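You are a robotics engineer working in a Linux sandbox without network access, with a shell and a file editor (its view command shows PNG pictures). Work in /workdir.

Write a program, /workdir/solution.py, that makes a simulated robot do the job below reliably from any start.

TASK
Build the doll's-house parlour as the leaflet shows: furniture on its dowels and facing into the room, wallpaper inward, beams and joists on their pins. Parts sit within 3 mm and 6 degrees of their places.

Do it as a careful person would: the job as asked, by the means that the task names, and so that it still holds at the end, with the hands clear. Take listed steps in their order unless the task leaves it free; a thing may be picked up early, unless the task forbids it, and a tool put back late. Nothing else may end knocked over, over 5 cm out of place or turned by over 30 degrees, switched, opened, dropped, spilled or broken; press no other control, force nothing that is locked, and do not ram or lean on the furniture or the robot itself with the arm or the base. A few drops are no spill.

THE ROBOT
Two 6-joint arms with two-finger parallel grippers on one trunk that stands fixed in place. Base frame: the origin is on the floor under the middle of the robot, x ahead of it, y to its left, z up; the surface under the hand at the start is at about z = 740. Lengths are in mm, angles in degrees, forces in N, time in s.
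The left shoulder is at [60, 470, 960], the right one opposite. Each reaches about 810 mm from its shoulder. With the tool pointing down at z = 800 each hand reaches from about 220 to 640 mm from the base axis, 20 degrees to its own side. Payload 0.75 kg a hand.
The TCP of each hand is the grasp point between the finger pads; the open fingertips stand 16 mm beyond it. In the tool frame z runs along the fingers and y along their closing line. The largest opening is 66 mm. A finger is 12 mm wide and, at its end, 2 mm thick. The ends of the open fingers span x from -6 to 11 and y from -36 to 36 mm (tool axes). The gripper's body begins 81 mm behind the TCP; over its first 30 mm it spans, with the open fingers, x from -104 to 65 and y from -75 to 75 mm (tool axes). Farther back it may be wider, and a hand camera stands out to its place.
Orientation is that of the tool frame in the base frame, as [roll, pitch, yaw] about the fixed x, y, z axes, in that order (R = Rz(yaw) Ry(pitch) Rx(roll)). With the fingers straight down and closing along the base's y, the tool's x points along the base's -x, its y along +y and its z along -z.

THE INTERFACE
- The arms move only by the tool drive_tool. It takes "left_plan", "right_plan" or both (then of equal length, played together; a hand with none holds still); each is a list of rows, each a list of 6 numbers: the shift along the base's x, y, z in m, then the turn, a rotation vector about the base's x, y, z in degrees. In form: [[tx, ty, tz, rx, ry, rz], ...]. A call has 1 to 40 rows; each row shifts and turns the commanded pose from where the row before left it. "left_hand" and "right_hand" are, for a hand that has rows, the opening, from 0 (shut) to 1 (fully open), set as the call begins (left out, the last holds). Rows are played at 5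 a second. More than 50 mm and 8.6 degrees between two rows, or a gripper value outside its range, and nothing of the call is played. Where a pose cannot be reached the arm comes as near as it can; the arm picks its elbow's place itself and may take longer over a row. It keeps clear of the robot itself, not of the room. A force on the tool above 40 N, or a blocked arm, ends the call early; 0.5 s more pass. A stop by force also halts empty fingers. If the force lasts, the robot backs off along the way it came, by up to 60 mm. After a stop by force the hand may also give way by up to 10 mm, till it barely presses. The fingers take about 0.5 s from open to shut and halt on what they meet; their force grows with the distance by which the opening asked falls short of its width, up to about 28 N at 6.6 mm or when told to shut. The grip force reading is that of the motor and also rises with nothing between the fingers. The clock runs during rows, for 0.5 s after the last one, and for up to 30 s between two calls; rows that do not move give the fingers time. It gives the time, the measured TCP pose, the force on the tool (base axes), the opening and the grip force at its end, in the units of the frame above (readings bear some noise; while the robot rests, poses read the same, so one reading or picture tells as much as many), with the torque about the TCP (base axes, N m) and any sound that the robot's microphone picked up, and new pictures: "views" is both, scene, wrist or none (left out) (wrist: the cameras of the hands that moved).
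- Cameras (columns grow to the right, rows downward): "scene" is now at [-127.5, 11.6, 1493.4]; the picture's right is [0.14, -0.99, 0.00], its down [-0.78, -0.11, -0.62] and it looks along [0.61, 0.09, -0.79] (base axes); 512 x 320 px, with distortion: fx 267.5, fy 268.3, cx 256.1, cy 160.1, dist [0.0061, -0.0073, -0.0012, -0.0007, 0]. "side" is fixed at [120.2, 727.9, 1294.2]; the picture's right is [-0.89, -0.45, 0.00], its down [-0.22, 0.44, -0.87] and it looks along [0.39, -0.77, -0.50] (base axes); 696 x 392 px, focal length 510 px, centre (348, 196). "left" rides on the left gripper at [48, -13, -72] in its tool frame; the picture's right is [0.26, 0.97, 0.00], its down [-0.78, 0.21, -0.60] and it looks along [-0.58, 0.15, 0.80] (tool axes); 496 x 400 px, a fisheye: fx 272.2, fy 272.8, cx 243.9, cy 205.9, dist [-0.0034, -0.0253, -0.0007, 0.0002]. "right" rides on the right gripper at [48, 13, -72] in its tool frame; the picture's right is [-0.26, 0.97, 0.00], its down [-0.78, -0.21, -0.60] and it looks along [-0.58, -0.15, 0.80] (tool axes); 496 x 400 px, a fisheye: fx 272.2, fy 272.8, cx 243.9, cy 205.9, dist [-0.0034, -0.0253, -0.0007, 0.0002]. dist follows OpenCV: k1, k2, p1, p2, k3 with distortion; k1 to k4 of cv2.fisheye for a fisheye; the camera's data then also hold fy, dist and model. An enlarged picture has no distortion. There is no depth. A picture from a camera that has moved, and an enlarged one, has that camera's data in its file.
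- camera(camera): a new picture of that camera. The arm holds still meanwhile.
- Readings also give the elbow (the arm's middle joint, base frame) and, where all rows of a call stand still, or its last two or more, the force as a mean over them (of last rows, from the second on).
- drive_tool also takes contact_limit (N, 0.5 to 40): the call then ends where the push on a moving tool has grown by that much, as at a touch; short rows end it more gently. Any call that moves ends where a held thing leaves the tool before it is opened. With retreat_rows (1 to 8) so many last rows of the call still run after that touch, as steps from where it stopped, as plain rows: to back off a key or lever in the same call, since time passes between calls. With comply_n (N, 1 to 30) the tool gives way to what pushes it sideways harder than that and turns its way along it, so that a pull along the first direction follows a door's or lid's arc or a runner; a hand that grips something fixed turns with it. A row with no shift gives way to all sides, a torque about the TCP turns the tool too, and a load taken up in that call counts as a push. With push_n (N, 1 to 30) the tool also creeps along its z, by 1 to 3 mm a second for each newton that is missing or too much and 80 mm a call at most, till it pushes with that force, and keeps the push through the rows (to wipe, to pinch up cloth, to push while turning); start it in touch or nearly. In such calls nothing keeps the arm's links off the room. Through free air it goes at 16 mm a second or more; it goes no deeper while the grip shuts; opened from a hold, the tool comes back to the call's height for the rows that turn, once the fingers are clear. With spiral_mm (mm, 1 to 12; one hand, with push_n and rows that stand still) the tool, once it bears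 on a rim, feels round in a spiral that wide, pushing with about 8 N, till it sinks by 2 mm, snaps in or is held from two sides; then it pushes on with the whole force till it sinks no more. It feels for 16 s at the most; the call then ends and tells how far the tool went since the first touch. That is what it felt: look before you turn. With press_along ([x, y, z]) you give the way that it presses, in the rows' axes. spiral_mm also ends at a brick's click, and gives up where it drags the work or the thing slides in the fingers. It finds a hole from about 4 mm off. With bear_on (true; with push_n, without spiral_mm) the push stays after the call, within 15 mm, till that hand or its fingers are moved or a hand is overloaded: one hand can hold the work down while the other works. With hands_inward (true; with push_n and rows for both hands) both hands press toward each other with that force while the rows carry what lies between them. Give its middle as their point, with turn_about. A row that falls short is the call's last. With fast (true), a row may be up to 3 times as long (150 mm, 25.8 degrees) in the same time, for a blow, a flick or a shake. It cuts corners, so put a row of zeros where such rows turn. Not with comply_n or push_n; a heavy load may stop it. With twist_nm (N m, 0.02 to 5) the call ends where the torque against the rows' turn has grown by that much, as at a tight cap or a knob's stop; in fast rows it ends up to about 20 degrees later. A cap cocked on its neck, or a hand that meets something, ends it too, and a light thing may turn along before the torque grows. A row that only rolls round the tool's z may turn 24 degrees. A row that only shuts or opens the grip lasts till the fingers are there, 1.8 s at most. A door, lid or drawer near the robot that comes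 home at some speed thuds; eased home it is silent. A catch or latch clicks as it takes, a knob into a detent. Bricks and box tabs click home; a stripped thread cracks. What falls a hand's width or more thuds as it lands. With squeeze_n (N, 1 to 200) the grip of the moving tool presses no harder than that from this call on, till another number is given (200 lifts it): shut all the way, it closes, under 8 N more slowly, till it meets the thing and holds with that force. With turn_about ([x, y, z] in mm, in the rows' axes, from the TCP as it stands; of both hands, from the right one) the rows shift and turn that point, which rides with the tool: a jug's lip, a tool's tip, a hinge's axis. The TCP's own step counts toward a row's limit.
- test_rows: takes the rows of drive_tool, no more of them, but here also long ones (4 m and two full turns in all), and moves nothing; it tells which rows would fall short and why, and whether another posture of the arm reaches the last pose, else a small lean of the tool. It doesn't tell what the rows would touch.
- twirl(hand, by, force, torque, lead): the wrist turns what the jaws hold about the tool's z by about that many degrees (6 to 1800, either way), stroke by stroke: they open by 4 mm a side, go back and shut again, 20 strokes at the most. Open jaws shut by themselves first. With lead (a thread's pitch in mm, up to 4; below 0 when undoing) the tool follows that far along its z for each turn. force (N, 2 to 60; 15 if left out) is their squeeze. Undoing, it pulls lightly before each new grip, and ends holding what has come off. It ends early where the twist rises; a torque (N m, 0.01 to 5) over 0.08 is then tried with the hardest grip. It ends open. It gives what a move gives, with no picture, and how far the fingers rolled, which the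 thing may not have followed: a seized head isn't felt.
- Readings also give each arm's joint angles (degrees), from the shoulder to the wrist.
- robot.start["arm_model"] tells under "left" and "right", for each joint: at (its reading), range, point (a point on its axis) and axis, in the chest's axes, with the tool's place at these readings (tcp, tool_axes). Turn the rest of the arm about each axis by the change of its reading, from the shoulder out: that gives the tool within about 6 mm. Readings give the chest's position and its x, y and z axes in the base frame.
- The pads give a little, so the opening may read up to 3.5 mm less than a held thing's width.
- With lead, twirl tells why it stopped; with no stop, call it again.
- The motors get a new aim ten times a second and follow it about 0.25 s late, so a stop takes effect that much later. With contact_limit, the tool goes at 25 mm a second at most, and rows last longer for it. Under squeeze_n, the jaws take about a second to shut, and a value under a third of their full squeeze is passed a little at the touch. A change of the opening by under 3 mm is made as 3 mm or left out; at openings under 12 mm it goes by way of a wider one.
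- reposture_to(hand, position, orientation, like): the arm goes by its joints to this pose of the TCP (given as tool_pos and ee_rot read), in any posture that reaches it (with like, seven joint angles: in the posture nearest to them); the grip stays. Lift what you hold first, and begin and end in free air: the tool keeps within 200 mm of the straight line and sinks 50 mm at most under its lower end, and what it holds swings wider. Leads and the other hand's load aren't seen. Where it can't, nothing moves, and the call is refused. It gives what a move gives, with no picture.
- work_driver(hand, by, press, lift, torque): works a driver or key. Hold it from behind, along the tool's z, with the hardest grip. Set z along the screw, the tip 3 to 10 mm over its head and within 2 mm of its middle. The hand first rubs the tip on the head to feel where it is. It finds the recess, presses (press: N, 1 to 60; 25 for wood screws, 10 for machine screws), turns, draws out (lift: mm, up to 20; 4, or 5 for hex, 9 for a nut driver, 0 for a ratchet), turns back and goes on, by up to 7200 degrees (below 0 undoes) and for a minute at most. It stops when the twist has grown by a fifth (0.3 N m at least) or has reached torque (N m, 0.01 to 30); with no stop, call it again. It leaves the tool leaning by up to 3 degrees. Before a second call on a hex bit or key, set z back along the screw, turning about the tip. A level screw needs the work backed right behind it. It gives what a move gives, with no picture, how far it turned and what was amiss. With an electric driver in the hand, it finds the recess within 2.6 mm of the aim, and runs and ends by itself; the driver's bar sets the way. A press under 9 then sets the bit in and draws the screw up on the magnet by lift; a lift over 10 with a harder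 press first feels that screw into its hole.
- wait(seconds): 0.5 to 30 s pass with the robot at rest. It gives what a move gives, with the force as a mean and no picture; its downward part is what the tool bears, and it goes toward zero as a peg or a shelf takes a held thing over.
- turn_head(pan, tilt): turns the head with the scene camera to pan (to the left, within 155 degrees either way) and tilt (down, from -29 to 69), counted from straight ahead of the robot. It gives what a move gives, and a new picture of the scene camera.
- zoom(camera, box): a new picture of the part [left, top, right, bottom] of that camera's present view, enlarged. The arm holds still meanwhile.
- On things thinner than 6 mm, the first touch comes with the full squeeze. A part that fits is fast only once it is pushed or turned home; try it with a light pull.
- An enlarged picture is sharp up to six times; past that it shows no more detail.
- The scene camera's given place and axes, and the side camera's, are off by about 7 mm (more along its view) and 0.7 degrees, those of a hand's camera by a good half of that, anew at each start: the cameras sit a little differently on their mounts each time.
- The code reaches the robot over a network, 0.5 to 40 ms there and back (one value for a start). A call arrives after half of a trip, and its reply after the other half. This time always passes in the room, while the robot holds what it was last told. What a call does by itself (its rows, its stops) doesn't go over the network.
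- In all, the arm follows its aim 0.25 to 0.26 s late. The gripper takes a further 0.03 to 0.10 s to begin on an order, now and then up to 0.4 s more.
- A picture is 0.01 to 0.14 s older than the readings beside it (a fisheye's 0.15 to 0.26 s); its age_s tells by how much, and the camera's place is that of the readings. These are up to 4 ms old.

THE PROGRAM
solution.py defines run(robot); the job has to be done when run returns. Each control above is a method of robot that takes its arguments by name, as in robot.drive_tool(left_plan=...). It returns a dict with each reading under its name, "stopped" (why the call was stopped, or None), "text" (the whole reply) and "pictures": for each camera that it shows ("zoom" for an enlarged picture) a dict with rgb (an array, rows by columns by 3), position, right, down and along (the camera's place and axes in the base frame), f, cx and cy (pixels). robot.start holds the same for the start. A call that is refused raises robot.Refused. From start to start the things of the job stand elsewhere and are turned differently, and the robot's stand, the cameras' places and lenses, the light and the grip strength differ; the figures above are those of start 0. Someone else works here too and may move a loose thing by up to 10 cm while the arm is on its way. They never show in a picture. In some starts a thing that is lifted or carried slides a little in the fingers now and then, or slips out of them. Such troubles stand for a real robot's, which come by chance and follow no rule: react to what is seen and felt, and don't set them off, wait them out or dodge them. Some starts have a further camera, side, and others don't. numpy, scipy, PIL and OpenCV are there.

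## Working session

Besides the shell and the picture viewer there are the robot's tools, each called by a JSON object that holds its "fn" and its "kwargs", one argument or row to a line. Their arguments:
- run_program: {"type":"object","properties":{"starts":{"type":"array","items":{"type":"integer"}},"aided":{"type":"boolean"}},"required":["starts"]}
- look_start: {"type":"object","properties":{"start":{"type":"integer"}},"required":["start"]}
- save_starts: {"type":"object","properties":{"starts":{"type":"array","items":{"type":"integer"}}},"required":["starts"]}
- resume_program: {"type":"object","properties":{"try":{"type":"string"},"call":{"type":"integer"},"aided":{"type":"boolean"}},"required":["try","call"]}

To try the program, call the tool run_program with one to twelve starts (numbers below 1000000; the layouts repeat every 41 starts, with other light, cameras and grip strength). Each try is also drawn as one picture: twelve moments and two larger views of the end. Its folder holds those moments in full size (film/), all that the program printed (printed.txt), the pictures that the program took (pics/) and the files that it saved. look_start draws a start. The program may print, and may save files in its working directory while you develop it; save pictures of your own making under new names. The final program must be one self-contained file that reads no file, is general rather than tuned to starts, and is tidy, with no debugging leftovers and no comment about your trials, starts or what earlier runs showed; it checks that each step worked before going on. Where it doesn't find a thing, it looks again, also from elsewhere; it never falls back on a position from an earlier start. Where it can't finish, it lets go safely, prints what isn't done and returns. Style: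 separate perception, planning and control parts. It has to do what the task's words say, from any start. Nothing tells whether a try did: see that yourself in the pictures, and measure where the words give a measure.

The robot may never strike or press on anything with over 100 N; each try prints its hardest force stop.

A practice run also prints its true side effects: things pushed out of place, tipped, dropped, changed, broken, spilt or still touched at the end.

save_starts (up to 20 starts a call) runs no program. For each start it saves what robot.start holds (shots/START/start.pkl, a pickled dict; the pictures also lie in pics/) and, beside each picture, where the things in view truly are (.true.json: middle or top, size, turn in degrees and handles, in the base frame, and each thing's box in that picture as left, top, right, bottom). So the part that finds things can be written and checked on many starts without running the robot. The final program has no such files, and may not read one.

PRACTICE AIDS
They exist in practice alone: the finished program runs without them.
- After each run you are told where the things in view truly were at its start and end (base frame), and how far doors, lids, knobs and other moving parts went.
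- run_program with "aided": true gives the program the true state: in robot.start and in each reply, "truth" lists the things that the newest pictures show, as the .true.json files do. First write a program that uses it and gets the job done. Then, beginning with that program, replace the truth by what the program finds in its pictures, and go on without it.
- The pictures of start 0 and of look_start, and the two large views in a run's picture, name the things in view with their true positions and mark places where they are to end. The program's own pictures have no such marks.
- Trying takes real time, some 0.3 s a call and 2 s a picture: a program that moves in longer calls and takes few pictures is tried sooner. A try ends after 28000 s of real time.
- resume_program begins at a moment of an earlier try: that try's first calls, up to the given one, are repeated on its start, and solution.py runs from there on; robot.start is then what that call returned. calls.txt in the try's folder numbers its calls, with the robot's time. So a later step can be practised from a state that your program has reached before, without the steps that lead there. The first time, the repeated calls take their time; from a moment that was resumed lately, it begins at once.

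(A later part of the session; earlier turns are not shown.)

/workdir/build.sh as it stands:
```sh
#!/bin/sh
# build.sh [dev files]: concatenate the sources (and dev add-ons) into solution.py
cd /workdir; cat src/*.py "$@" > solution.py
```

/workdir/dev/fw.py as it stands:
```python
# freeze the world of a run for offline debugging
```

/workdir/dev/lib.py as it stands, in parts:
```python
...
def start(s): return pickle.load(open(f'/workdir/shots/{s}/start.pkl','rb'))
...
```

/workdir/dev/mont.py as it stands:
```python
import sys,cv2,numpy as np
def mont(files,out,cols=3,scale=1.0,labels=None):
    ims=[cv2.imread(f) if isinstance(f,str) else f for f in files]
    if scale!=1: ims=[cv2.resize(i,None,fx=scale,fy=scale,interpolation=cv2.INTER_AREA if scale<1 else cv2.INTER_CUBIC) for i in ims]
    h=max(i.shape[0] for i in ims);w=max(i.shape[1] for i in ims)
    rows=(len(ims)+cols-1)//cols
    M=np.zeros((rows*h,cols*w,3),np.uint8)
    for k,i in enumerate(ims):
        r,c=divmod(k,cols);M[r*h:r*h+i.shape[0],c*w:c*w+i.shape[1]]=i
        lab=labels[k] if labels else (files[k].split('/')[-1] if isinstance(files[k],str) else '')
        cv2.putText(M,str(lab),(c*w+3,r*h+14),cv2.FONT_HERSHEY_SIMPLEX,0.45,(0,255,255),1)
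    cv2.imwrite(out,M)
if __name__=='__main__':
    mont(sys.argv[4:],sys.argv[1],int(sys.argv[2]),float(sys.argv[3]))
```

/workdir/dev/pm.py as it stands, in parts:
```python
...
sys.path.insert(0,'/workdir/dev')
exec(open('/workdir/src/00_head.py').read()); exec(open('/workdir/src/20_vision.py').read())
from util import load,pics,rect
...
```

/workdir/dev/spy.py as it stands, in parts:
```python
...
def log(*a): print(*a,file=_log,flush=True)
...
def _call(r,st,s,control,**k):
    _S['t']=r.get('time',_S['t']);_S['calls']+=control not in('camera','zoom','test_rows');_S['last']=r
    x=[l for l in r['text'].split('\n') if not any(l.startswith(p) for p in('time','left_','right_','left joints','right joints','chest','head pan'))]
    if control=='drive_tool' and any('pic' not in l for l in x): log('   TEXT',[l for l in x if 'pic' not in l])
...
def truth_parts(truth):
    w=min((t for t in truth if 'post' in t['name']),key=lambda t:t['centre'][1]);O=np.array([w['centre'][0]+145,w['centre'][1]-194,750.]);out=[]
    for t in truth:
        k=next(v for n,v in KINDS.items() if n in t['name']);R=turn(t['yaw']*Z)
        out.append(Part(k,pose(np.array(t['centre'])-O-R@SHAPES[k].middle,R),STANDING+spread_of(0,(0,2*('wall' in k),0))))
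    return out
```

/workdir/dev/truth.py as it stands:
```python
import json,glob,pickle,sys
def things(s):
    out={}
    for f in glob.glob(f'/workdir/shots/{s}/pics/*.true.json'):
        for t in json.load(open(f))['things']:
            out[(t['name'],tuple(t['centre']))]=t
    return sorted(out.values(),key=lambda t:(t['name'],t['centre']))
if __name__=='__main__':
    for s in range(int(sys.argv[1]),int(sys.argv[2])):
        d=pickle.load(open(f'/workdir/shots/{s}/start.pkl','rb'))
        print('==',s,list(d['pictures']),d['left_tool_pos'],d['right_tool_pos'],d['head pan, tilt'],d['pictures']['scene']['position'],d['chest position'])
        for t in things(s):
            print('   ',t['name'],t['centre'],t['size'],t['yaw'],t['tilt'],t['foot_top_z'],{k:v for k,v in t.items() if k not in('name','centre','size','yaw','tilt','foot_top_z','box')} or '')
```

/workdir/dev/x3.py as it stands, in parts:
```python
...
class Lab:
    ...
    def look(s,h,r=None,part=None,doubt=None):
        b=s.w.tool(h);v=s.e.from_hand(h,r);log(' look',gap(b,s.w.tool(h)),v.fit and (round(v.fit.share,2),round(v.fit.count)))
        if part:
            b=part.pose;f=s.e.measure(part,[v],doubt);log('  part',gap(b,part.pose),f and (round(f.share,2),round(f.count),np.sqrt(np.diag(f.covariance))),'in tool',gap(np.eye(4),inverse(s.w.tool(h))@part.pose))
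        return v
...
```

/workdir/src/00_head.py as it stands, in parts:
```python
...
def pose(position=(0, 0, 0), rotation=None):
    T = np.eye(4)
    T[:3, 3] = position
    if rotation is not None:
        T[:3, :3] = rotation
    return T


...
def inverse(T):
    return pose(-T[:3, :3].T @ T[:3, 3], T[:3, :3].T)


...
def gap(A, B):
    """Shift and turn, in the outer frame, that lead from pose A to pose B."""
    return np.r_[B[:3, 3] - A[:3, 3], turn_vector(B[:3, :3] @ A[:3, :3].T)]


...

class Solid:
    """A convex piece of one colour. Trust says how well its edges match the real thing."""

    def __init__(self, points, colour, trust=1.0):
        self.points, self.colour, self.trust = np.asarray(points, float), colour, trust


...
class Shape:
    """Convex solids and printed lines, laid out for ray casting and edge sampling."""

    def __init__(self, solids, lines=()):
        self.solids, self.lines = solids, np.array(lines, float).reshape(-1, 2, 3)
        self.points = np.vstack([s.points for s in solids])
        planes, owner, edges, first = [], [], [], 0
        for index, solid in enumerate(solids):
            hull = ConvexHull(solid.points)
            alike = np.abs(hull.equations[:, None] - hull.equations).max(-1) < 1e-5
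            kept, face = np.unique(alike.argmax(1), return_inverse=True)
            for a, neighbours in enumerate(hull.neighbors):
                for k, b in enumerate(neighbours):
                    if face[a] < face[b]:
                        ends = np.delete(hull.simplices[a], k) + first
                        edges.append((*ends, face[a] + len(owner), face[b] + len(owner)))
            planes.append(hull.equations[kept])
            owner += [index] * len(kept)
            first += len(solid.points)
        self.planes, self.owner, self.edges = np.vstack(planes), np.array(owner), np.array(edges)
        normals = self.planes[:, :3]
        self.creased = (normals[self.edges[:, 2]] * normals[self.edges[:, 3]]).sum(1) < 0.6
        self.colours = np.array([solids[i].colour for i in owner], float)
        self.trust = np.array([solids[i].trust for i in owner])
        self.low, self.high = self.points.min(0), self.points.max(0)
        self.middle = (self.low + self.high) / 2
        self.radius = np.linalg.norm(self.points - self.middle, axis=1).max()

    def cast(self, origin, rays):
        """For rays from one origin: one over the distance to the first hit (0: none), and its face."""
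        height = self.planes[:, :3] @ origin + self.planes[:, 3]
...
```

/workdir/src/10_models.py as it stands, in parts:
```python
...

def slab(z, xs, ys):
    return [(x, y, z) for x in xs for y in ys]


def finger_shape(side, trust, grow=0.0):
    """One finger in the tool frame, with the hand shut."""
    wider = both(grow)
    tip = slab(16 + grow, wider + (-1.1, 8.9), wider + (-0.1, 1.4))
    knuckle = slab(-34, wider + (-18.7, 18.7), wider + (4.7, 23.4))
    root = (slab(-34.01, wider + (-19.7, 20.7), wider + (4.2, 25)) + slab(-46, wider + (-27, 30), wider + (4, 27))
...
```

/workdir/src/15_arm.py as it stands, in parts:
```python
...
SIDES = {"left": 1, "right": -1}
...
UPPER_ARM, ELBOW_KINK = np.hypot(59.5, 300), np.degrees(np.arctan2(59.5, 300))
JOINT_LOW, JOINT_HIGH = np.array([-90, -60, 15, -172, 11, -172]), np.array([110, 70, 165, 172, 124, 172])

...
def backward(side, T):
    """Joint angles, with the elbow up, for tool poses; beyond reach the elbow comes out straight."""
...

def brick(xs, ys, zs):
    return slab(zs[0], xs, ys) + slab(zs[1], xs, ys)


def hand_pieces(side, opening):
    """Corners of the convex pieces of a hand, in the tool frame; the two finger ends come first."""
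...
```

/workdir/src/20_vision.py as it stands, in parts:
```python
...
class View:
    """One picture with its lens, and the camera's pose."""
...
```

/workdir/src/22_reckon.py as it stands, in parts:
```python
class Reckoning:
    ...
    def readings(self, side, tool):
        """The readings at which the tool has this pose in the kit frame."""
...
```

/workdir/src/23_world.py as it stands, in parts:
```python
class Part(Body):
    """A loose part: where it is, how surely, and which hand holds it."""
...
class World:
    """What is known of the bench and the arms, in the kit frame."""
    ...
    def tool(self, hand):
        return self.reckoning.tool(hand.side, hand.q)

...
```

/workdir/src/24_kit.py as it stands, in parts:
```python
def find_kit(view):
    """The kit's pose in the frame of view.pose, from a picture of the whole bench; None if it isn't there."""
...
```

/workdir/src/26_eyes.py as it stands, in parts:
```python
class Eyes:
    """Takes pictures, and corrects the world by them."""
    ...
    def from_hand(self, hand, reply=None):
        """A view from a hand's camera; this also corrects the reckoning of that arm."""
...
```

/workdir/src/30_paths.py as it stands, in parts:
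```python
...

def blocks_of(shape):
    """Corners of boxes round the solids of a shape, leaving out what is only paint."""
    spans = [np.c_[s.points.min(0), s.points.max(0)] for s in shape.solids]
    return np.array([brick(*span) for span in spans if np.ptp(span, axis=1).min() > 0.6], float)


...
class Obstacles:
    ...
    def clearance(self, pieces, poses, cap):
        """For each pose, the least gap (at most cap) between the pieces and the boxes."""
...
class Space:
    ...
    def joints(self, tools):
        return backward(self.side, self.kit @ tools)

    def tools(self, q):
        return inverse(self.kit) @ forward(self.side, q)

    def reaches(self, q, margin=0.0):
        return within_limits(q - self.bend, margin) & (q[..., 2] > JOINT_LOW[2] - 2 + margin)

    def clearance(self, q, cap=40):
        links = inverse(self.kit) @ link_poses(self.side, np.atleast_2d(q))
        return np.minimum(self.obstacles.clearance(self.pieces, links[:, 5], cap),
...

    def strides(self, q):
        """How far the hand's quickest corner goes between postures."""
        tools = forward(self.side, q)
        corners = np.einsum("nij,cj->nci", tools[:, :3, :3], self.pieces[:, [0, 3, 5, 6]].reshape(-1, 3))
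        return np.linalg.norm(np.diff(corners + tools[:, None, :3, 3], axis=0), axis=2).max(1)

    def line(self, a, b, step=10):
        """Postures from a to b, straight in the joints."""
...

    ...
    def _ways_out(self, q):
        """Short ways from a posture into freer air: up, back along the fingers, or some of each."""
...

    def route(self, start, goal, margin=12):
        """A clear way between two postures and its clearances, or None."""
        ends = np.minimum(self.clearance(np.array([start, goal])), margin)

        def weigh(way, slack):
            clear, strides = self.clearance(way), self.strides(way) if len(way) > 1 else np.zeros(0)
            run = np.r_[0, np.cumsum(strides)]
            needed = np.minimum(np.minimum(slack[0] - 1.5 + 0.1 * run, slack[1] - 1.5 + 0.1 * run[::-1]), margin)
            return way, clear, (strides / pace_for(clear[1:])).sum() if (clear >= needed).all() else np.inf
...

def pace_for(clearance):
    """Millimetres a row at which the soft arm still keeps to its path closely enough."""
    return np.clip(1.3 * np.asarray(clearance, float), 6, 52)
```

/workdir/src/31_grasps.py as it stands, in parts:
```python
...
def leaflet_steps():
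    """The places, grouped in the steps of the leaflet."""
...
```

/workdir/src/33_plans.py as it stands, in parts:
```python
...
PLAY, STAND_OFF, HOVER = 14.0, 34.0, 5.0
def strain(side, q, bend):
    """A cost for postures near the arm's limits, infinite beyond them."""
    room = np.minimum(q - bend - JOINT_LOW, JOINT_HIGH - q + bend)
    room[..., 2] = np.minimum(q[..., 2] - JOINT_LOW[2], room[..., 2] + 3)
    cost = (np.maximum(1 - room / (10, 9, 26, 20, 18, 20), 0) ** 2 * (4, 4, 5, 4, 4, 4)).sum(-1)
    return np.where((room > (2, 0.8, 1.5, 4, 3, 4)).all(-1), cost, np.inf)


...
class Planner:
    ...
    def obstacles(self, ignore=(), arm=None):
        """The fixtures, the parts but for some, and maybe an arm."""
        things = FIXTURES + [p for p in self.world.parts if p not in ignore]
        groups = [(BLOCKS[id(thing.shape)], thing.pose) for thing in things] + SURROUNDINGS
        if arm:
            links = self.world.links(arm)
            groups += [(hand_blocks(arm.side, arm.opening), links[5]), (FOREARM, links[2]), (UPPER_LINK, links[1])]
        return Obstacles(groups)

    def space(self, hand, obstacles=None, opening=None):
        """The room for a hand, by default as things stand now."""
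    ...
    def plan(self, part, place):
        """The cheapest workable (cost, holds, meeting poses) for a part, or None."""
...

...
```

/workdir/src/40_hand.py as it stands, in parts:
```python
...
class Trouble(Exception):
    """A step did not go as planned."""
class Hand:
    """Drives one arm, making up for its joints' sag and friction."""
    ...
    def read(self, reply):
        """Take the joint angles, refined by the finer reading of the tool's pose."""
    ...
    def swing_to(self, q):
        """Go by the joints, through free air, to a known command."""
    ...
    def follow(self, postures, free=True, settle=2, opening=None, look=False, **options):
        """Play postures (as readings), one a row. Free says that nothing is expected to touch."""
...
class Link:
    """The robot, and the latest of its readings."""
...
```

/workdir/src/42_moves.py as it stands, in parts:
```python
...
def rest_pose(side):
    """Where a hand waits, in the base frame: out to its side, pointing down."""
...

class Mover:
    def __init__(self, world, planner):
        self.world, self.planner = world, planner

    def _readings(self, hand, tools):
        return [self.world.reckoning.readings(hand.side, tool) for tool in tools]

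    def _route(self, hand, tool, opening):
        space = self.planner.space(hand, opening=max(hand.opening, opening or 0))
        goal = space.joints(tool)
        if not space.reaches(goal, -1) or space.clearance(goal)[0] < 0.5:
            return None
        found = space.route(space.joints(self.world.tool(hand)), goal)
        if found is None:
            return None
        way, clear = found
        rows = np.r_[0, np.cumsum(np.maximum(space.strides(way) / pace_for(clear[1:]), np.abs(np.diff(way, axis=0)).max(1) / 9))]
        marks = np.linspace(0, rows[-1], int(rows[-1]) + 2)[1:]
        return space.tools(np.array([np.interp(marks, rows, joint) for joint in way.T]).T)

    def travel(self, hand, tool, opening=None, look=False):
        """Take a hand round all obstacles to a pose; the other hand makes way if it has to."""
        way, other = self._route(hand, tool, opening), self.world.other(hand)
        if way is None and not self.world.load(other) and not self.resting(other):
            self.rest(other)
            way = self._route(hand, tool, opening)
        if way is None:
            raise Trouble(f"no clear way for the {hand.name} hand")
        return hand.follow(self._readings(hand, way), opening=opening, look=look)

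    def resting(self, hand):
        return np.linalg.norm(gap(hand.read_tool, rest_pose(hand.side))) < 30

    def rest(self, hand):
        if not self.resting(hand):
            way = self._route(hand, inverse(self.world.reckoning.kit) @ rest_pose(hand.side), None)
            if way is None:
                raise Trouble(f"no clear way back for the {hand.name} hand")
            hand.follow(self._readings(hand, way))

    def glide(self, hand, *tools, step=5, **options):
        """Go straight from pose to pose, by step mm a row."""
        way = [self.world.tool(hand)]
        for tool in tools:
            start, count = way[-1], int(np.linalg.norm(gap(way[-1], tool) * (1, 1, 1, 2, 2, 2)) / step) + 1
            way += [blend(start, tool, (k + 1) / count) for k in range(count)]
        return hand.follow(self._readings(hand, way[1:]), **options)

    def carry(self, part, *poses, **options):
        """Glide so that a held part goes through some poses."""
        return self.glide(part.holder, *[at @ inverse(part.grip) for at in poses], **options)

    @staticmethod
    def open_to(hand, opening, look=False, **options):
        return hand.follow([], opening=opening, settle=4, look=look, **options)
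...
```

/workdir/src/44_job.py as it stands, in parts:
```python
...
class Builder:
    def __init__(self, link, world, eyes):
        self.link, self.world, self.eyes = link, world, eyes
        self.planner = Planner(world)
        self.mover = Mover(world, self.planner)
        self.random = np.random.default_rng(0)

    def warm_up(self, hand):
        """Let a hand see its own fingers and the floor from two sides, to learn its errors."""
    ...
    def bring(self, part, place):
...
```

```bash
cd /workdir; rm dev/fw.py
python - <<'E'
import re
def sub(f,a,b,n=1):
    s=open(f).read(); assert a in s,(f,a); open(f,'w').write(s.replace(a,b) if n==0 else s.replace(a,b,n))
sub('src/15_arm.py','np.array([110, 70, 165, 172, 124, 172])','np.array([110, 70, 174, 172, 124, 172])')
sub('src/33_plans.py','room[..., 2] + 3)','room[..., 2] - 8)')
# blocks become part of a shape
sub('src/15_arm.py','''def brick(xs, ys, zs):
    return slab(zs[0], xs, ys) + slab(zs[1], xs, ys)


''','')
sub('src/10_models.py','''def slab(z, xs, ys):
    return [(x, y, z) for x in xs for y in ys]


''','')
sub('src/00_head.py','''class Solid:''','''def slab(z, xs, ys):
    return [(x, y, z) for x in xs for y in ys]


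def brick(xs, ys, zs):
    return slab(zs[0], xs, ys) + slab(zs[1], xs, ys)


class Solid:''')
sub('src/00_head.py','''        self.radius = np.linalg.norm(self.points - self.middle, axis=1).max()
''','''        self.radius = np.linalg.norm(self.points - self.middle, axis=1).max()
        spans = [np.c_[s.points.min(0), s.points.max(0)] for s in solids]
        self.blocks = np.array([brick(*span) for span in spans if np.ptp(span, axis=1).min() > 0.6], float)
''')
sub('src/00_head.py','"""Convex solids and printed lines, laid out for ray casting and edge sampling."""','"""Convex solids and printed lines, laid out for ray casting, edge sampling and clearance tests."""')
s=open('src/30_paths.py').read()
i=s.index('def blocks_of');j=s.index('SURROUNDINGS')
open('src/30_paths.py','w').write(s[:i]+s[j:])
for f in ['src/31_grasps.py','src/33_plans.py']:
    s=open(f).read(); s=re.sub(r'BLOCKS\[id\((.*?)\)\]',r'\1.blocks',s); open(f,'w').write(s)
E
grep -n "blocks\b" src/3*.py | head -20
cat > dev/state.py <<'E'

# ---------------- dump and restore of the program's state ----------------
def pack(B,steps):
    w=B.world;places=[p for s in steps for p in s];vd=lambda v:{k:x for k,x in v.__dict__.items() if k not in('masks',)}
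    return dict(reck=w.reckoning.__dict__,hands=[{k:x for k,x in h.__dict__.items() if k!='link'} for h in w.hands],
      parts=[{**{k:x for k,x in p.__dict__.items() if k not in('shape','holder','place')},'holder':p.holder and p.holder.name,'place':places.index(p.place) if p.place else None} for p in w.parts],
      head=vd(B.eyes.head_view),mounts=[B.eyes.mounts.get(h) for h in w.hands],lenses=[vd(B.eyes.lenses[h]) if h in B.eyes.lenses else None for h in w.hands])
def unpack(d,link,steps):
    def mk(cls,x): o=cls.__new__(cls);o.__dict__.update(x);return o
    hands=[mk(Hand,{**h,'link':link}) for h in d['hands']];w=World(d['reck']['first_kit'],hands);w.reckoning.__dict__.update(d['reck'])
    places=[p for s in steps for p in s]
    for x in d['parts']:
        p=Part(x['name'],x['pose'],x['doubt']);p.__dict__.update(x);p.holder=next((h for h in hands if h.name==x['holder']),None)
        p.place=None if x['place'] is None else places[x['place']]
        if p.place: p.place.part=p
        w.parts.append(p)
    e=Eyes(link,w,mk(View,{**d['head'],'masks':[]}))
    for h,m,l in zip(hands,d['mounts'],d['lenses']):
        if l: e.mounts[h],e.lenses[h]=m,mk(View,{**l,'masks':[]})
    if link: link.listeners+=[h.read for h in hands]+[w.refresh]
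    return Builder(link,w,e)
E
python - <<'E'
s=open('/workdir/dev/spy.py').read()
s=s.replace("_S['calls']+=control not in('camera','zoom','test_rows')","_S['calls']+=1")
s+='''
def dump(B,steps):
    os.makedirs('st',exist_ok=True);pickle.dump(pack(B,steps),open('st/%d.pkl'%_S['calls'],'wb'))
def resumed(link,steps):
    if 'arm_model' in link.robot.start and link.robot.start.get('time',1)==0: return None
    run_,call=open('/workdir/dev/resume.txt').read().split();_S['calls']=int(call)
    return unpack(pickle.load(open('/workdir/runs/%s/st/%s.pkl'%(run_,call),'rb')),link,steps)
'''
open('/workdir/dev/spy.py','w').write(s)
s=open('/workdir/dev/lib.py').read()
s+='''exec(open('/workdir/dev/state.py').read())
def load(run,call=None):
    run=glob.glob('/workdir/runs/%03d_*'%run)[0];call=call or max(int(f[:-4]) for f in os.listdir(run+'/st'));steps=leaflet_steps()
    return unpack(pickle.load(open('%s/st/%d.pkl'%(run,call),'rb')),None,steps),steps
'''
open('/workdir/dev/lib.py','w').write(s)
E
cat > dev/x4.py <<'E'
def run(robot):
    link=Link(robot);steps=leaflet_steps();B=resumed(link,steps)
    if B is None:
        hands=[Hand(link,n) for n in SIDES]
        for h in hands: link.listeners.append(h.read)
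        for h in hands: h.swing_to(backward(h.side,rest_pose(h.side)))
        r=link.call('turn_head',pan=0,tilt=46);v=View(r['pictures']['scene']);K=find_kit(v)
        w=World(K,hands);link.listeners.append(w.refresh);w.parts=truth_parts(r['truth']);B=Builder(link,w,Eyes(link,w,v))
        for h in hands: B.warm_up(h);B.mover.rest(h)
    w=B.world
    try:
      for step in steps:
        for place in step:
            if place.part: continue
            dump(B,steps)
            held=[p for p in w.parts if p.holder]
            opts=[(B.planner.plan(p,place),p) for p in w.parts if p.name==place.kind and not p.place][:2] if not held else [((0,),held[0])]
            opts=[o for o in opts if o[0]]
            if not opts or any(not s.part for s in place.supports): log('SKIP',place.kind);continue
            p=min(opts,key=lambda o:o[0][0])[1];log('PART',p.name,'c%d'%_S['calls'])
            B.bring(p,place)
      for h in w.hands: B.mover.rest(h)
    except Exception: log(traceback.format_exc());dump(B,steps);log('c%d'%_S['calls'])
E
./build.sh dev/spy.py dev/state.py dev/x4.py
```

```text
src/31_grasps.py:78:        own = Obstacles([(SHAPES[kind].blocks, np.eye(4))])
src/33_plans.py:51:        groups = [(thing.shape.blocks, thing.pose) for thing in things] + SURROUNDINGS
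src/33_plans.py:54:            groups += [(hand_blocks(arm.side, arm.opening), links[5]), (FOREARM, links[2]), (UPPER_LINK, links[1])]
src/33_plans.py:61:        carried = apply(load.grip, load.shape.blocks) if load and obstacles is None else None
src/33_plans.py:115:        blocks = hand_blocks(giver.hand.side, giver.opening - 4)
src/33_plans.py:116:        obstacles = Obstacles([(blocks, giver.grasp), (blocks, giver.grasp @ pose(-25 * Z))])
src/33_plans.py:179:        clear = obstacles.clearance(part.shape.blocks, poses[best], 30)
src/33_plans.py:207:            blocks = hand_blocks(other.side, other.opening + PLAY)
src/33_plans.py:208:            ahead = Obstacles([(blocks, tool) for tool in keep_clear]).clearance(space.pieces, poses[chosen], 40)
```

{"fn": "run_program", "kwargs": {
  "starts": [24],
  "aided": true
}}

```text
start 24: the program ran to its end; ended at 143 s after 66 calls; force stops 0; side effects: none; picture: runs/018_start24/film.png
truly, at the start (base frame, mm): model fireplace middle [346.0, -299.0, 776.0], turned 102.0 degrees; model dresser middle [361.0, -440.0, 789.0], turned 173.0 degrees; model longcase clock middle [418.0, -432.0, 792.0], turned -90.0 degrees; round model table middle [334.0, -216.0, 766.0], turned -37.0 degrees; model armchair middle [408.0, -326.0, 772.0], turned -171.0 degrees; slotted corner post middle [365.0, 270.0, 819.0], turned -90.0 degrees; slotted corner post middle [365.0, 218.0, 819.0], turned -90.0 degrees; slotted corner post middle [365.0, 166.0, 819.0], turned -90.0 degrees; slotted corner post middle [365.0, 114.0, 819.0], turned -90.0 degrees; long wall panel middle [606.0, 192.0, 804.0], turned -90.0 degrees; window wall panel middle [537.0, 192.0, 804.0], turned -90.0 degrees; door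 wall panel middle [463.0, 192.0, 804.0], turned -90.0 degrees; long ceiling beam middle [612.0, -355.0, 767.0], turned -90.0 degrees; pale ceiling joist middle [516.0, -356.0, 762.0], turned -90.0 degrees; long ceiling beam middle [564.0, -355.0, 767.0], turned -90.0 degrees; pale ceiling joist middle [474.0, -355.0, 762.0], turned -90.0 degrees
truly, at the end (base frame, mm): model fireplace middle [562.0, -80.0, 794.0], turned -90.0 degrees; model dresser middle [562.0, -19.0, 807.0], turned -90.0 degrees; model longcase clock middle [418.0, -432.0, 792.0], turned -90.0 degrees; round model table middle [334.0, -216.0, 766.0], turned -37.0 degrees; model armchair middle [408.0, -326.0, 772.0], turned -171.0 degrees; slotted corner post middle [365.0, 270.0, 819.0], turned -90.0 degrees; slotted corner post middle [365.0, 218.0, 819.0], turned -90.0 degrees; slotted corner post middle [365.0, 166.0, 819.0], turned -90.0 degrees; slotted corner post middle [365.0, 114.0, 819.0], turned -90.0 degrees; long wall panel middle [606.0, 192.0, 804.0], turned -90.0 degrees; window wall panel middle [537.0, 192.0, 804.0], turned -90.0 degrees; door wall panel middle [463.0, 192.0, 804.0], turned -90.0 degrees; long ceiling beam middle [612.0, -355.0, 767.0], turned -90.0 degrees; pale ceiling joist middle [516.0, -356.0, 762.0], turned -90.0 degrees; long ceiling beam middle [564.0, -355.0, 767.0], turned -90.0 degrees; pale ceiling joist middle [474.0, -355.0, 762.0], turned -90.0 degrees
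```

```bash
cd /workdir; sed -n '/PART dresser/,$p' runs/018_start24/log.txt | cut -c1-200
```

```text
PART dresser c38
 plan dresser (np.float64(9.3), ['r w14 at[-12   2  78] tilt50 az-7']) 0.5s
  travel r err [ 0.48  0.06  0.4  -0.04 -0.15  0.12] q [  22.   -4.  164. -140.   34.  -15.] t 90 c40
    look r [-5.85  0.47 -1.86 -0.11  1.23  0.41] sd [0.57 0.58 0.64 0.13 0.16 0.09]
   measure#10 dresser d [-0.1  -0.07  0.48 -0.19 -0.08  0.26] ('sh 0.75', [135, 35]) [0.32 0.27 0.46 0.19 0.23 0.19] at [-149.1  -360.07    0.03] lean 0.2 yaw 173.3
  glide r by [ 20.4  -2.2 -10.9] err [ 1.18 -0.81  1.69  0.09 -0.22 -0.29] F [-0.4 -0.3  0.8] op 27.9
    look r [ 0.49  0.33 -0.01  0.1   0.06  0.13] sd [0.5  0.5  0.54 0.11 0.15 0.09]
   measure#11 dresser d [ 0.07  0.25 -0.12  0.09  0.05 -0.19] ('sh 0.65', [149]) [0.32 0.32 0.37 0.2  0.22 0.2 ] at [-149.03 -359.82   -0.09] lean 0.1 yaw 173.1
  glide r by [  9.1  -0.7 -10.8] err [-1.86  0.88 -1.48  0.03  0.37  0.42] F [-0.8  0.  -1.7] op 27.9
    look r [ 1.51 -0.61 -0.22 -0.07 -0.24 -0.19] sd [0.51 0.51 0.6  0.14 0.16 0.1 ]
   measure#12 dresser d [-0.46 -0.36  0.04  0.45  0.43  0.64] ('sh 0.42', [90]) [0.36 0.38 0.26 0.31 0.27 0.22] at [-149.49 -360.18   -0.05] lean 0.5 yaw 173.7
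 closed right 13.75 13.0 c45
  glide r by [-3.   0.4 30.6] err [-1.38 -1.27 -0.99  0.18  0.25 -0.29] F [-0.4 -1.6 -0.9] op 13.0
 fit dresser [52. 61. 18.] c46
  travel r err [-1.8   0.42  4.73  0.15 -0.18  0.2 ] q [ 32.  62.  39.  48.  60. 104.] t 122 c49
    look r [ 0.07 -0.98 -2.05 -0.08  0.13 -0.25] sd [0.37 0.47 0.46 0.1  0.1  0.05]
   measure#13 dresser d [ 1.56  3.91  2.59  1.17 -0.78  0.55] ('sh 0.66', [31, 128]) [0.31 0.2  0.4  0.22 0.36 0.3 ] at [51.89 64.44 42.76] lean 1.5 yaw -89.5
  travel l err [-1.96  0.23 -2.9   0.15  0.41 -0.05] q [ 38.  49.  51.  19.  58. -32.] t 127 c51
    look r [ 0.09 -0.04  1.76  0.11 -0.14  0.11] sd [0.36 0.48 0.45 0.1  0.1  0.06]
    look l [-0.22  0.23 -0.35 -0.02  0.03 -0.02] sd [0.48 0.28 0.36 0.1  0.1  0.08]
   measure#14 dresser d [-1.81 -0.17 -0.94  0.01  0.94 -0.8 ] ('sh 0.67', [32, 147, 119]) [0.19 0.18 0.25 0.17 0.19 0.18] at [51.19 65.   45.19] lean 1.5 yaw -90.2
  glide r by [  1.1  -2.  -16.7] err [ 0.62 -0.32 -4.79 -0.16  0.33 -0.38] F [ 2.7  2.1 -1.7] op 13.0
   measure#15 dresser d [-0.45 -0.54 -0.89 -0.32  0.09 -0.02] ('sh 0.66', [37, 121, 108]) [0.18 0.16 0.24 0.18 0.2  0.19] at [51.7  60.55 23.91] lean 0.6 yaw -90.4
  glide r by [-0.3 -0.  -5.4] err [-0.46  0.33 -0.54 -0.02 -0.14  0.16] F [ 1.2 -0.1 -0.1] op 13.0
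  glide r by [ 0.5 -0.3 -4. ] err [ 1.12  0.84  3.74  0.4  -0.29 -0.28] F [5.5 3.4 3. ] op 13.0
   measure#16 dresser d [-1.17 -1.11  0.2  -0.81  0.92 -0.13] ('sh 0.69', [37, 115, 114]) [0.19 0.16 0.25 0.19 0.2  0.2 ] at [52.2  61.12 17.85] lean 0.8 yaw -90.3
  glide r by [ -0.3 -27.6  27.1] err [-0.17  0.57 -2.48 -0.22  0.04 -0.2 ] F [-2.8 -0.9 -0.3] op 21.1
   measure#17 dresser d [ 0.28 -0.32 -0.38 -0.03 -0.09 -0.19] ('sh 0.66', [141, 158]) [0.16 0.21 0.28 0.18 0.15 0.16] at [52.28 60.68 17.62] lean 0.1 yaw -90.2
 FITTED dresser [ 0.28 -0.32 -0.38] lean 0.1 t 138 c65
 plan clock (np.float64(0.1), ['r w11 at[ 0  0 36] tilt20 az90']) 0.3s
PART clock c65
 plan clock (np.float64(0.1), ['r w11 at[ 0  0 36] tilt20 az90']) 0.1s
Traceback (most recent call last):
  File "solution.py", line 1905, in run
    B.bring(p,place)
    ~~~~~~~^^^^^^^^^
  File "solution.py", line 1806, in bring
    self.pick(part, holds[0])
    ~~~~~~~~~^^^^^^^^^^^^^^^^
  File "solution.py", line 1732, in pick
    self._close_on(part, hold)
    ~~~~~~~~~~~~~~^^^^^^^^^^^^
  File "solution.py", line 1825, in g
    r=f(*a,**k)
  File "solution.py", line 1701, in _close_on
    reply = mover.travel(hand, part.pose @ hold.grasp @ pose(-STAND_OFF * Z), hold.opening, look=True)
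  File "solution.py", line 1825, in g
    r=f(*a,**k)
  File "solution.py", line 1632, in travel
    raise Trouble(f"no clear way for the {hand.name} hand")
<run_path>.Trouble: no clear way for the right hand

c66
```

```bash
cd /workdir/dev; cat > d1.py <<'E'
from lib import *
B,steps=load(18);w=B.world;pl=B.planner
p=[p for p in w.parts if p.name=='clock'][0];place=steps[0][2]
c,ch,me=pl.plan(p,place);h=ch[0].hand
T=p.pose@ch[0].grasp@pose(-STAND_OFF*Z);sp=pl.space(h,opening=ch[0].opening)
g=sp.joints(T);s=sp.joints(w.tool(h));print(s,g,sp.clearance(np.array([s,g])),sp.reaches(g))
print(len(sp._ways_out(s)),len(sp._ways_out(g)))
for q in (s,g):
    for way in sp._ways_out(q): print(sp.clearance(way).round(0))
E
python d1.py
```

```text
[28.93 56.9  46.92 51.11 58.38 97.59] [  -6.15   17.9   117.53   26.4    49.91 -114.2 ] [14.36  5.61] True
7 7
[14.]
[14. 24. 34. 40. 40. 40.]
[14. 25. 36. 40. 40. 40. 40. 40. 40. 40. 40.]
[14. 26. 37. 40. 40. 40. 40. 40. 40. 40. 40. 40. 40. 40. 40. 40.]
[14. 25. 35. 40. 40. 40. 40. 40.]
[14. 26. 37. 40. 40. 40. 40. 40. 40. 40. 40. 40. 40. 40.]
[14. 21. 27. 34. 40. 40. 40.]
[6.]
[ 6.  5.  5.  5. 13. 22.]
[ 6.  5.  5.  6. 16. 27. 38. 40. 40. 40. 40.]
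[ 6.  5.  5.  7. 18. 28. 40. 40. 40. 40. 40. 40. 40. 40. 40. 40.]
[ 6.  5.  5.  8. 19. 30. 40. 40. 40.]
[ 6.  5.  5. 10. 22. 33. 40. 40. 40. 40. 40. 40. 40. 40. 40.]
[ 6.  5.  5. 11. 23. 35.]
```

```bash
cd /workdir; cat > dev/ed.py <<'E'
import re
def sub(f,a,b,n=1):
    f='/workdir/'+f;s=open(f).read(); assert a in s,(f,a); assert n==0 or s.count(a)==1,(f,a,s.count(a)); open(f,'w').write(s.replace(a,b))
def between(f,a,b,new):
    """replace from the start of a up to (not including) b"""
    f='/workdir/'+f;s=open(f).read();i=s.index(a);j=s.index(b,i+1) if b else len(s);open(f,'w').write(s[:i]+new+s[j:])
E
python - <<'E'
import sys;sys.path.insert(0,'dev')
from ed import *
between('src/30_paths.py','    def route(self','def pace_for','''    def _weigh(self, way, least):
        """A way, its clearances, and a cost for its time and its narrows."""
        clear = self.clearance(way)
        cost = self.strides(way) @ (1 / pace_for(clear[1:]) + np.maximum(1 - clear[1:] / 14, 0) ** 2)
        return way, clear, cost if clear.min() >= least else np.inf

    def route(self, start, goal):
        """A clear way between two postures and its clearances, or None."""
        ends = self.clearance(np.array([start, goal]))
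        best = self._weigh(self.line(start, goal), min(ends.min() - 1.2, 3))
        if best[2] < 1.3 * self.strides(best[0]).sum() / pace_for(40) + 6:
            return best[:2]
        outs, ins = ([w for w in (self._weigh(way, min(end - 1.2, 2)) for way in self._ways_out(q)) if w[2] < np.inf]
                     for q, end in zip((start, goal), ends))
        pairs = sorted(itertools.product(outs, ins), key=lambda p: p[0][2] + p[1][2] - 1.2 * (p[0][1][-1] + p[1][1][-1]))
        random = np.random.default_rng(1)
        for attempt in range(90 if pairs else 0):
            a, b = pairs[attempt % min(len(pairs), 10)]
            stops = [a[0][-1], b[0][-1]]
            if attempt >= 6:
                via = np.mean(stops, 0) + (0, -18, 0, 0, 0, 0) + random.normal(size=6) * (8, 10, 10, 20, 15, 30)
                stops.insert(1, np.clip(via, JOINT_LOW + 8, JOINT_HIGH - 8))
            middle = self._weigh(np.vstack([self.line(p, q)[1:] for p, q in zip(stops, stops[1:])]),
                                 min(a[1][-1] - 1.2, b[1][-1] - 1.2, 6))
            if a[2] + middle[2] + b[2] < best[2]:
                best = (np.vstack([a[0], middle[0], b[0][-2::-1]]), np.r_[a[1], middle[1], b[1][-2::-1]], a[2] + middle[2] + b[2])
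            if attempt >= 3 and best[2] < a[2] + b[2] + 25 + 2 * attempt:
                break
        return best[:2] if best[2] < np.inf else None


''')
sub('src/30_paths.py','self.pieces[:, [0, 3, 5, 6]].reshape(-1, 3))\n        return np.linalg.norm(np.diff(corners + tools[:, None, :3, 3], axis=0), axis=2).max(1)','self.pieces[:, [0, 3, 5, 6]].reshape(-1, 3))\n        return np.linalg.norm(np.diff(corners + tools[:, None, :3, 3], axis=0), axis=2).max(1)')
between('src/42_moves.py','class Mover','    def glide','''class Mover:
    def __init__(self, world, planner, eyes):
        self.world, self.planner, self.eyes = world, planner, eyes

    def _readings(self, hand, tools):
        return [self.world.reckoning.readings(hand.side, tool) for tool in tools]

    def _route(self, hand, tool, opening=None):
        """Tool poses, one a row, that lead round all obstacles, and their clearances; or None."""
        space = self.planner.space(hand, opening=max(hand.opening, opening or 0))
        goal = space.joints(tool)
        if not space.reaches(goal, -1) or space.clearance(goal)[0] < 0.5:
            return None
        found = space.route(space.joints(self.world.tool(hand)), goal)
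        if found is None:
            return None
        way, clear = found
        rows = np.r_[0, np.cumsum(np.maximum(space.strides(way) / pace_for(clear[1:]), np.abs(np.diff(way, axis=0)).max(1) / 9))]
        marks = np.linspace(0, rows[-1], int(rows[-1]) + 2)[1:]
        return space.tools(np.array([np.interp(marks, rows, joint) for joint in way.T]).T), np.interp(marks, rows, clear)

    def travel(self, hand, tool, opening=None, look=False):
        """Take a hand to a pose. The other hand makes way if it has to; before narrows it stops to look."""
        route, other = self._route(hand, tool, opening), self.world.other(hand)
        if route is None and not self.world.load(other) and not self.resting(other):
            self.rest(other)
            route = self._route(hand, tool, opening)
        if route is None:
            raise Trouble(f"no clear way for the {hand.name} hand")
        way, clear = route
        roomy = np.flatnonzero(clear > 17)
        if len(roomy) > 3 and clear[roomy[-1]:].min() < 12 and hand in self.eyes.mounts:
            self.eyes.from_hand(hand, hand.follow(self._readings(hand, way[:roomy[-1] + 1]), opening=opening, look=True))
            way = way[roomy[-1] + 1:]
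        return hand.follow(self._readings(hand, way), opening=opening, look=look)

    def resting(self, hand):
        return np.linalg.norm(gap(hand.read_tool, rest_pose(hand.side))) < 30

    def rest(self, hand):
        if not self.resting(hand):
            route = self._route(hand, inverse(self.world.reckoning.kit) @ rest_pose(hand.side))
            if route is None:
                raise Trouble(f"no clear way back for the {hand.name} hand")
            hand.follow(self._readings(hand, route[0]))

''')
sub('src/44_job.py','Mover(world, self.planner)','Mover(world, self.planner, eyes)')
E
echo "018_start24 65" > dev/resume.txt; ./build.sh dev/spy.py dev/state.py dev/x4.py
```

```text
(no output)
```

{"fn": "resume_program", "kwargs": {
  "try": "018_start24",
  "call": 65,
  "aided": true
}}

```text
start 24: the program ran to its end; ended at 209 s after 38 calls; force stops 0; side effects: none; picture: runs/019_start24/film.png
truly, at the start (base frame, mm): model fireplace middle [346.0, -299.0, 776.0], turned 102.0 degrees; model dresser middle [361.0, -440.0, 789.0], turned 173.0 degrees; model longcase clock middle [418.0, -432.0, 792.0], turned -90.0 degrees; round model table middle [334.0, -216.0, 766.0], turned -37.0 degrees; model armchair middle [408.0, -326.0, 772.0], turned -171.0 degrees; slotted corner post middle [365.0, 270.0, 819.0], turned -90.0 degrees; slotted corner post middle [365.0, 218.0, 819.0], turned -90.0 degrees; slotted corner post middle [365.0, 166.0, 819.0], turned -90.0 degrees; slotted corner post middle [365.0, 114.0, 819.0], turned -90.0 degrees; long wall panel middle [606.0, 192.0, 804.0], turned -90.0 degrees; window wall panel middle [537.0, 192.0, 804.0], turned -90.0 degrees; door wall panel middle [463.0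, 192.0, 804.0], turned -90.0 degrees; long ceiling beam middle [612.0, -355.0, 767.0], turned -90.0 degrees; pale ceiling joist middle [516.0, -356.0, 762.0], turned -90.0 degrees; long ceiling beam middle [564.0, -355.0, 767.0], turned -90.0 degrees; pale ceiling joist middle [474.0, -355.0, 762.0], turned -90.0 degrees
truly, at the end (base frame, mm): model fireplace middle [562.0, -79.0, 794.0], turned -90.0 degrees; model dresser middle [562.0, -19.0, 807.0], turned -90.0 degrees; model longcase clock middle [564.0, -143.0, 810.0], turned -91.0 degrees; round model table middle [337.0, -217.0, 766.0], turned -35.0 degrees; model armchair middle [408.0, -326.0, 772.0], turned -171.0 degrees; slotted corner post middle [365.0, 270.0, 819.0], turned -90.0 degrees; slotted corner post middle [365.0, 218.0, 819.0], turned -90.0 degrees; slotted corner post middle [365.0, 166.0, 819.0], turned -90.0 degrees; slotted corner post middle [365.0, 114.0, 819.0], turned -90.0 degrees; long wall panel middle [606.0, 192.0, 804.0], turned -90.0 degrees; window wall panel middle [537.0, 192.0, 804.0], turned -90.0 degrees; door wall panel middle [463.0, 192.0, 804.0], turned -90.0 degrees; long ceiling beam middle [612.0, -355.0, 767.0], turned -90.0 degrees; pale ceiling joist middle [516.0, -356.0, 762.0], turned -90.0 degrees; long ceiling beam middle [564.0, -355.0, 767.0], turned -90.0 degrees; pale ceiling joist middle [474.0, -355.0, 762.0], turned -90.0 degrees
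```

```bash
cd /workdir; cat runs/019_start24/log.txt | cut -c1-190 | grep -v "^  File\|^    ~\|^    r=f"; head -3 runs/019_start24/calls.txt; tail -2 runs/019_start24/calls.txt
```

```text
 plan clock (np.float64(0.1), ['r w11 at[ 0  0 36] tilt20 az90']) 0.5s
PART clock c65
 plan clock (np.float64(0.1), ['r w11 at[ 0  0 36] tilt20 az90']) 0.1s
    look r [-0.1  -0.71 -0.08  0.23 -0.08 -0.05] sd [0.59 0.2  0.4  0.06 0.12 0.06]
  travel r err [ 1.14 -0.45  0.4   0.03 -0.15 -0.24] q [  -6.   19.  117.   24.   51. -112.] t 148 c67
    look r [-1.51  0.13 -0.23  0.02  0.21  0.1 ] sd [0.45 0.14 0.3  0.05 0.11 0.06]
   measure#1 clock d [-0.23 -0.15  0.45  0.06  0.06  0.79] ('sh 0.63', [125, 99]) [0.2  0.18 0.22 0.18 0.15 0.31] at [ -92.23 -352.15    0.  ] lean 0.1 yaw -89.2
  glide r by [  0.3   7.  -18.5] err [-2.22  0.8  -0.22  0.02  0.04  0.1 ] F [-1.5 -0.2 -1.2] op 25.1
   measure#2 clock d [ 0.03  0.27  0.08  0.78 -0.04  0.14] ('sh 0.45', [110]) [0.27 0.39 0.32 0.25 0.17 0.32] at [ -92.2  -351.89    0.08] lean 0.8 yaw -89.1
  glide r by [  2.4   3.3 -13. ] err [-0.38  0.8  -0.08 -0.07 -0.09 -0.05] F [-0.6  0.3 -0.6] op 25.1
   measure#3 clock d [ 0.1   0.04 -0.01 -0.11 -0.1   0.01] ('sh 0.49', [155]) [0.25 0.34 0.23 0.19 0.15 0.26] at [ -92.1  -351.85    0.07] lean 0.7 yaw -89.1
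 closed right 11.4 10.8 c72
  glide r by [ 0.  -1.4 31.7] err [ 2.7   0.13 -0.48 -0.2  -0.11 -0.05] F [ 1.3 -0.2 -1.4] op 10.8
 fit clock [ 53. -63.  18.] c73
  travel r err [-0.28  0.75  0.59 -0.06 -0.01  0.13] q [ 28.  54.  49.  17.  69. -66.] t 162 c74
   measure#4 clock d [-0.03 -1.23  0.46  0.84  0.09  0.65] ('sh 0.54', [74, 27]) [0.21 0.27 0.25 0.27 0.24 0.4 ] at [ 54.1  -63.08  39.65] lean 1.0 yaw -89.3
  travel l err [ 0.68  0.98 -0.31  0.27  0.16  0.27] q [ 63.  57.  56. -65.  32.  85.] t 167 c76
    look l [-1.51 -0.37  0.44 -0.34  0.1  -0.1 ] sd [0.32 0.37 0.33 0.06 0.12 0.13]
   measure#5 clock d [-0.1   0.36 -0.24 -0.06  0.02  0.13] ('sh 0.49', [70, 25, 22]) [0.2  0.23 0.2  0.26 0.24 0.42] at [ 54.5  -62.96  40.07] lean 1.0 yaw -89.2
  glide r by [ -1.2   0.7 -11.6] err [ 2.57 -2.28  1.55  0.03 -0.47  0.06] F [3.2 1.4 0.6] op 10.8
   measure#6 clock d [-0.27 -0.14  0.09 -0.16 -0.02  0.2 ] ('sh 0.50', [69, 30, 24]) [0.21 0.22 0.19 0.27 0.27 0.39] at [ 55.2  -65.01  30.03] lean 0.4 yaw -89.7
  glide r by [-1.9  2.  -2.5] err [ 0.03 -1.64 -2.88 -0.21  0.12 -0.3 ] F [-0.2  0.  -1.4] op 10.8
  glide r by [-0.   1.6  2.9] err [ 1.01  0.98  1.22  0.06 -0.18 -0.07] F [-0.1 -0.8 -0.5] op 10.8
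  glide r by [-1.  -1.  -1.2] err [ 1.7   0.2   1.52  0.23 -0.24  0.01] F [-0.7  0.2  0.2] op 10.8
  glide r by [-1.7 -0.2 -1.5] err [ 2.06 -0.33  1.01  0.06 -0.31 -0.08] F [-1.3 -0.6 -0.4] op 10.8
  glide r by [ -2.1   0.3 -10. ] err [-0.52  0.8   0.2  -0.03  0.27  0.05] F [-2.3 -0.8  0.1] op 10.8
  glide r by [ 0.5 -0.8 -4.7] err [0.12 0.86 4.21 0.14 0.07 0.01] F [-4.1 -1.7  3.7] op 10.8
   measure#7 clock d [ 0.24 -0.09 -0.1   0.18  0.13 -0.31] ('sh 0.49', [66, 29, 19]) [0.21 0.22 0.19 0.3  0.3  0.39] at [ 53.33 -62.52  18.26] lean 0.3 yaw -90.3
  glide r by [ -0.2 -12.1  37.9] err [-1.09 -0.07 -1.68 -0.25  0.26  0.04] F [-2.3 -1.2 -0.4] op 18.9
   measure#8 clock d [-0.04  0.04 -0.07  0.1   0.19  0.01] ('sh 0.51', [106, 76]) [0.17 0.19 0.2  0.18 0.16 0.33] at [ 52.96 -62.96  17.93] lean 0.2 yaw -90.0
 FITTED clock [-0.04  0.04 -0.07] lean 0.2 t 185 c94
 plan table (np.float64(4.8), ['r w42 at[ 0  0 26] tilt20 az-127']) 1.9s
PART table c94
 plan table (np.float64(4.8), ['r w42 at[ 0  0 26] tilt20 az-127']) 1.8s
  travel r err [-0.26 -1.02  0.87 -0.22  0.23  0.05] q [45. 34. 92. -5. 75. -5.] t 197 c96
   measure#9 table d [-0.11 -0.06  0.41 -0.01  0.26  0.03] ('sh 0.78', [77, 64]) [0.2  0.2  0.39 0.47 0.41 1.4 ] at [-176.11 -136.06   -0.09] lean 0.3 yaw -37.0
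  glide r by [ -3.8  -4.  -19.7] err [-0.54 -0.13 -1.69 -0.27  0.12 -0.32] F [-1.  -0.3 -0.4] op 55.8
   measure#10 table d [ 0.07  0.14  0.05  0.05 -0.01  0.17] ('sh 0.71', [84]) [0.21 0.25 0.36 0.53 0.52 1.13] at [-176.04 -135.92   -0.04] lean 0.3 yaw -36.8
  glide r by [ -3.1  -3.6 -11.4] err [-0.71 -0.12 -0.67  0.08  0.04 -0.13] F [-0.5 -0.7 -0.2] op 55.8
   measure#11 table d [ 0.04 -0.05  0.02  0.09  0.09  0.04] ('sh 0.75', [89]) [0.19 0.23 0.26 0.37 0.36 0.91] at [-176.   -135.98   -0.02] lean 0.4 yaw -36.8
  glide r by [ 7.1  9.2 32. ] err [-0.59 -0.19 -1.11  0.1  -0.08  0.08] F [ 0.   0.9 -0.7] op 56.4
Traceback (most recent call last):
<run_path>.Trouble: the fingers missed the table

c103
1 2.0 s reposture_to
2 3.5 s reposture_to
3 4.8 s turn_head
102 206.1 s drive_tool
103 208.7 s drive_tool
```

```bash
cd /workdir; cat >> dev/spy.py <<'E'
_ot=Mover.open_to
def _ot2(hand,opening,*a,**k):
    r=_ot(hand,opening,*a,**k);log('  open',hand.name[0],round(opening,1),'->',hand.opening,'grip',r[hand.name+'_gripper_force'],'F',hand.force);return r
Mover.open_to=staticmethod(_ot2)
E
ls runs/019_start24/pics | tail -5; ls runs/019_start24/film; cat runs/019_start24/printed.txt | tail -5
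```

```text
121_zoom.png
122_right.json
122_right.png
123_right.json
123_right.png
00_0s.png
01_17s.png
02_42s.png
03_53s.png
04_68s.png
05_85s.png
06_106s.png
07_122s.png
08_138s.png
09_158s.png
10_194s.png
11_209s.png
```

View /workdir/runs/019_start24/ov/011.jpg

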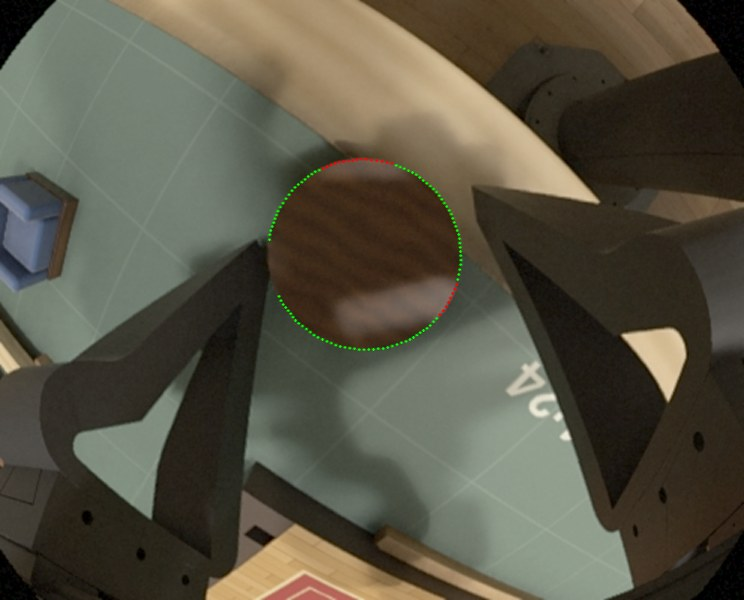

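```bash
cd /workdir; sed -n '94,103p' runs/019_start24/calls.txt; cat > solution.py <<'E'
def run(robot):
    for k in range(2):
        r=robot.drive_tool(right_plan=[[0]*6]*4,right_hand=0,views='wrist');print(r['right_opening'],r['right_gripper_force'])
E
```

```text
94 185.5 s camera
95 194.0 s drive_tool
96 197.4 s drive_tool
97 197.5 s zoom
98 199.8 s drive_tool
99 201.7 s drive_tool
100 203.3 s drive_tool
101 204.6 s drive_tool
102 206.1 s drive_tool
103 208.7 s drive_tool
```

{"fn": "resume_program", "kwargs": {
  "try": "019_start24",
  "call": 99
}}

```text
start 24: the program ran to its end; ended at 204 s after 2 calls; force stops 0; side effects: rb table is still touched; picture: runs/020_start24/film.png
truly, at the start (base frame, mm): model fireplace middle [346.0, -299.0, 776.0], turned 102.0 degrees; model dresser middle [361.0, -440.0, 789.0], turned 173.0 degrees; model longcase clock middle [418.0, -432.0, 792.0], turned -90.0 degrees; round model table middle [334.0, -216.0, 766.0], turned -37.0 degrees; model armchair middle [408.0, -326.0, 772.0], turned -171.0 degrees; slotted corner post middle [365.0, 270.0, 819.0], turned -90.0 degrees; slotted corner post middle [365.0, 218.0, 819.0], turned -90.0 degrees; slotted corner post middle [365.0, 166.0, 819.0], turned -90.0 degrees; slotted corner post middle [365.0, 114.0, 819.0], turned -90.0 degrees; long wall panel middle [606.0, 192.0, 804.0], turned -90.0 degrees; window wall panel middle [537.0, 192.0, 804.0], turned -90.0 degrees; door wall panel middle [463.0, 192.0, 804.0], turned -90.0 degrees; long ceiling beam middle [612.0, -355.0, 767.0], turned -90.0 degrees; pale ceiling joist middle [516.0, -356.0, 762.0], turned -90.0 degrees; long ceiling beam middle [564.0, -355.0,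 767.0], turned -90.0 degrees; pale ceiling joist middle [474.0, -355.0, 762.0], turned -90.0 degrees
truly, at the end (base frame, mm): model fireplace middle [562.0, -80.0, 794.0], turned -90.0 degrees; model dresser middle [562.0, -19.0, 807.0], turned -90.0 degrees; model longcase clock middle [563.0, -143.0, 810.0], turned -90.0 degrees; round model table middle [334.0, -216.0, 767.0], turned -37.0 degrees; model armchair middle [408.0, -326.0, 772.0], turned -171.0 degrees; slotted corner post middle [365.0, 270.0, 819.0], turned -90.0 degrees; slotted corner post middle [365.0, 218.0, 819.0], turned -90.0 degrees; slotted corner post middle [365.0, 166.0, 819.0], turned -90.0 degrees; slotted corner post middle [365.0, 114.0, 819.0], turned -90.0 degrees; long wall panel middle [606.0, 192.0, 804.0], turned -90.0 degrees; window wall panel middle [537.0, 192.0, 804.0], turned -90.0 degrees; door wall panel middle [463.0, 192.0, 804.0], turned -90.0 degrees; long ceiling beam middle [612.0, -355.0, 767.0], turned -90.0 degrees; pale ceiling joist middle [516.0, -356.0, 762.0], turned -90.0 degrees; long ceiling beam middle [564.0, -355.0, 767.0], turned -90.0 degrees; pale ceiling joist middle [474.0, -355.0, 762.0], turned -90.0 degrees
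38.8 29.9
38.8 29.7
```

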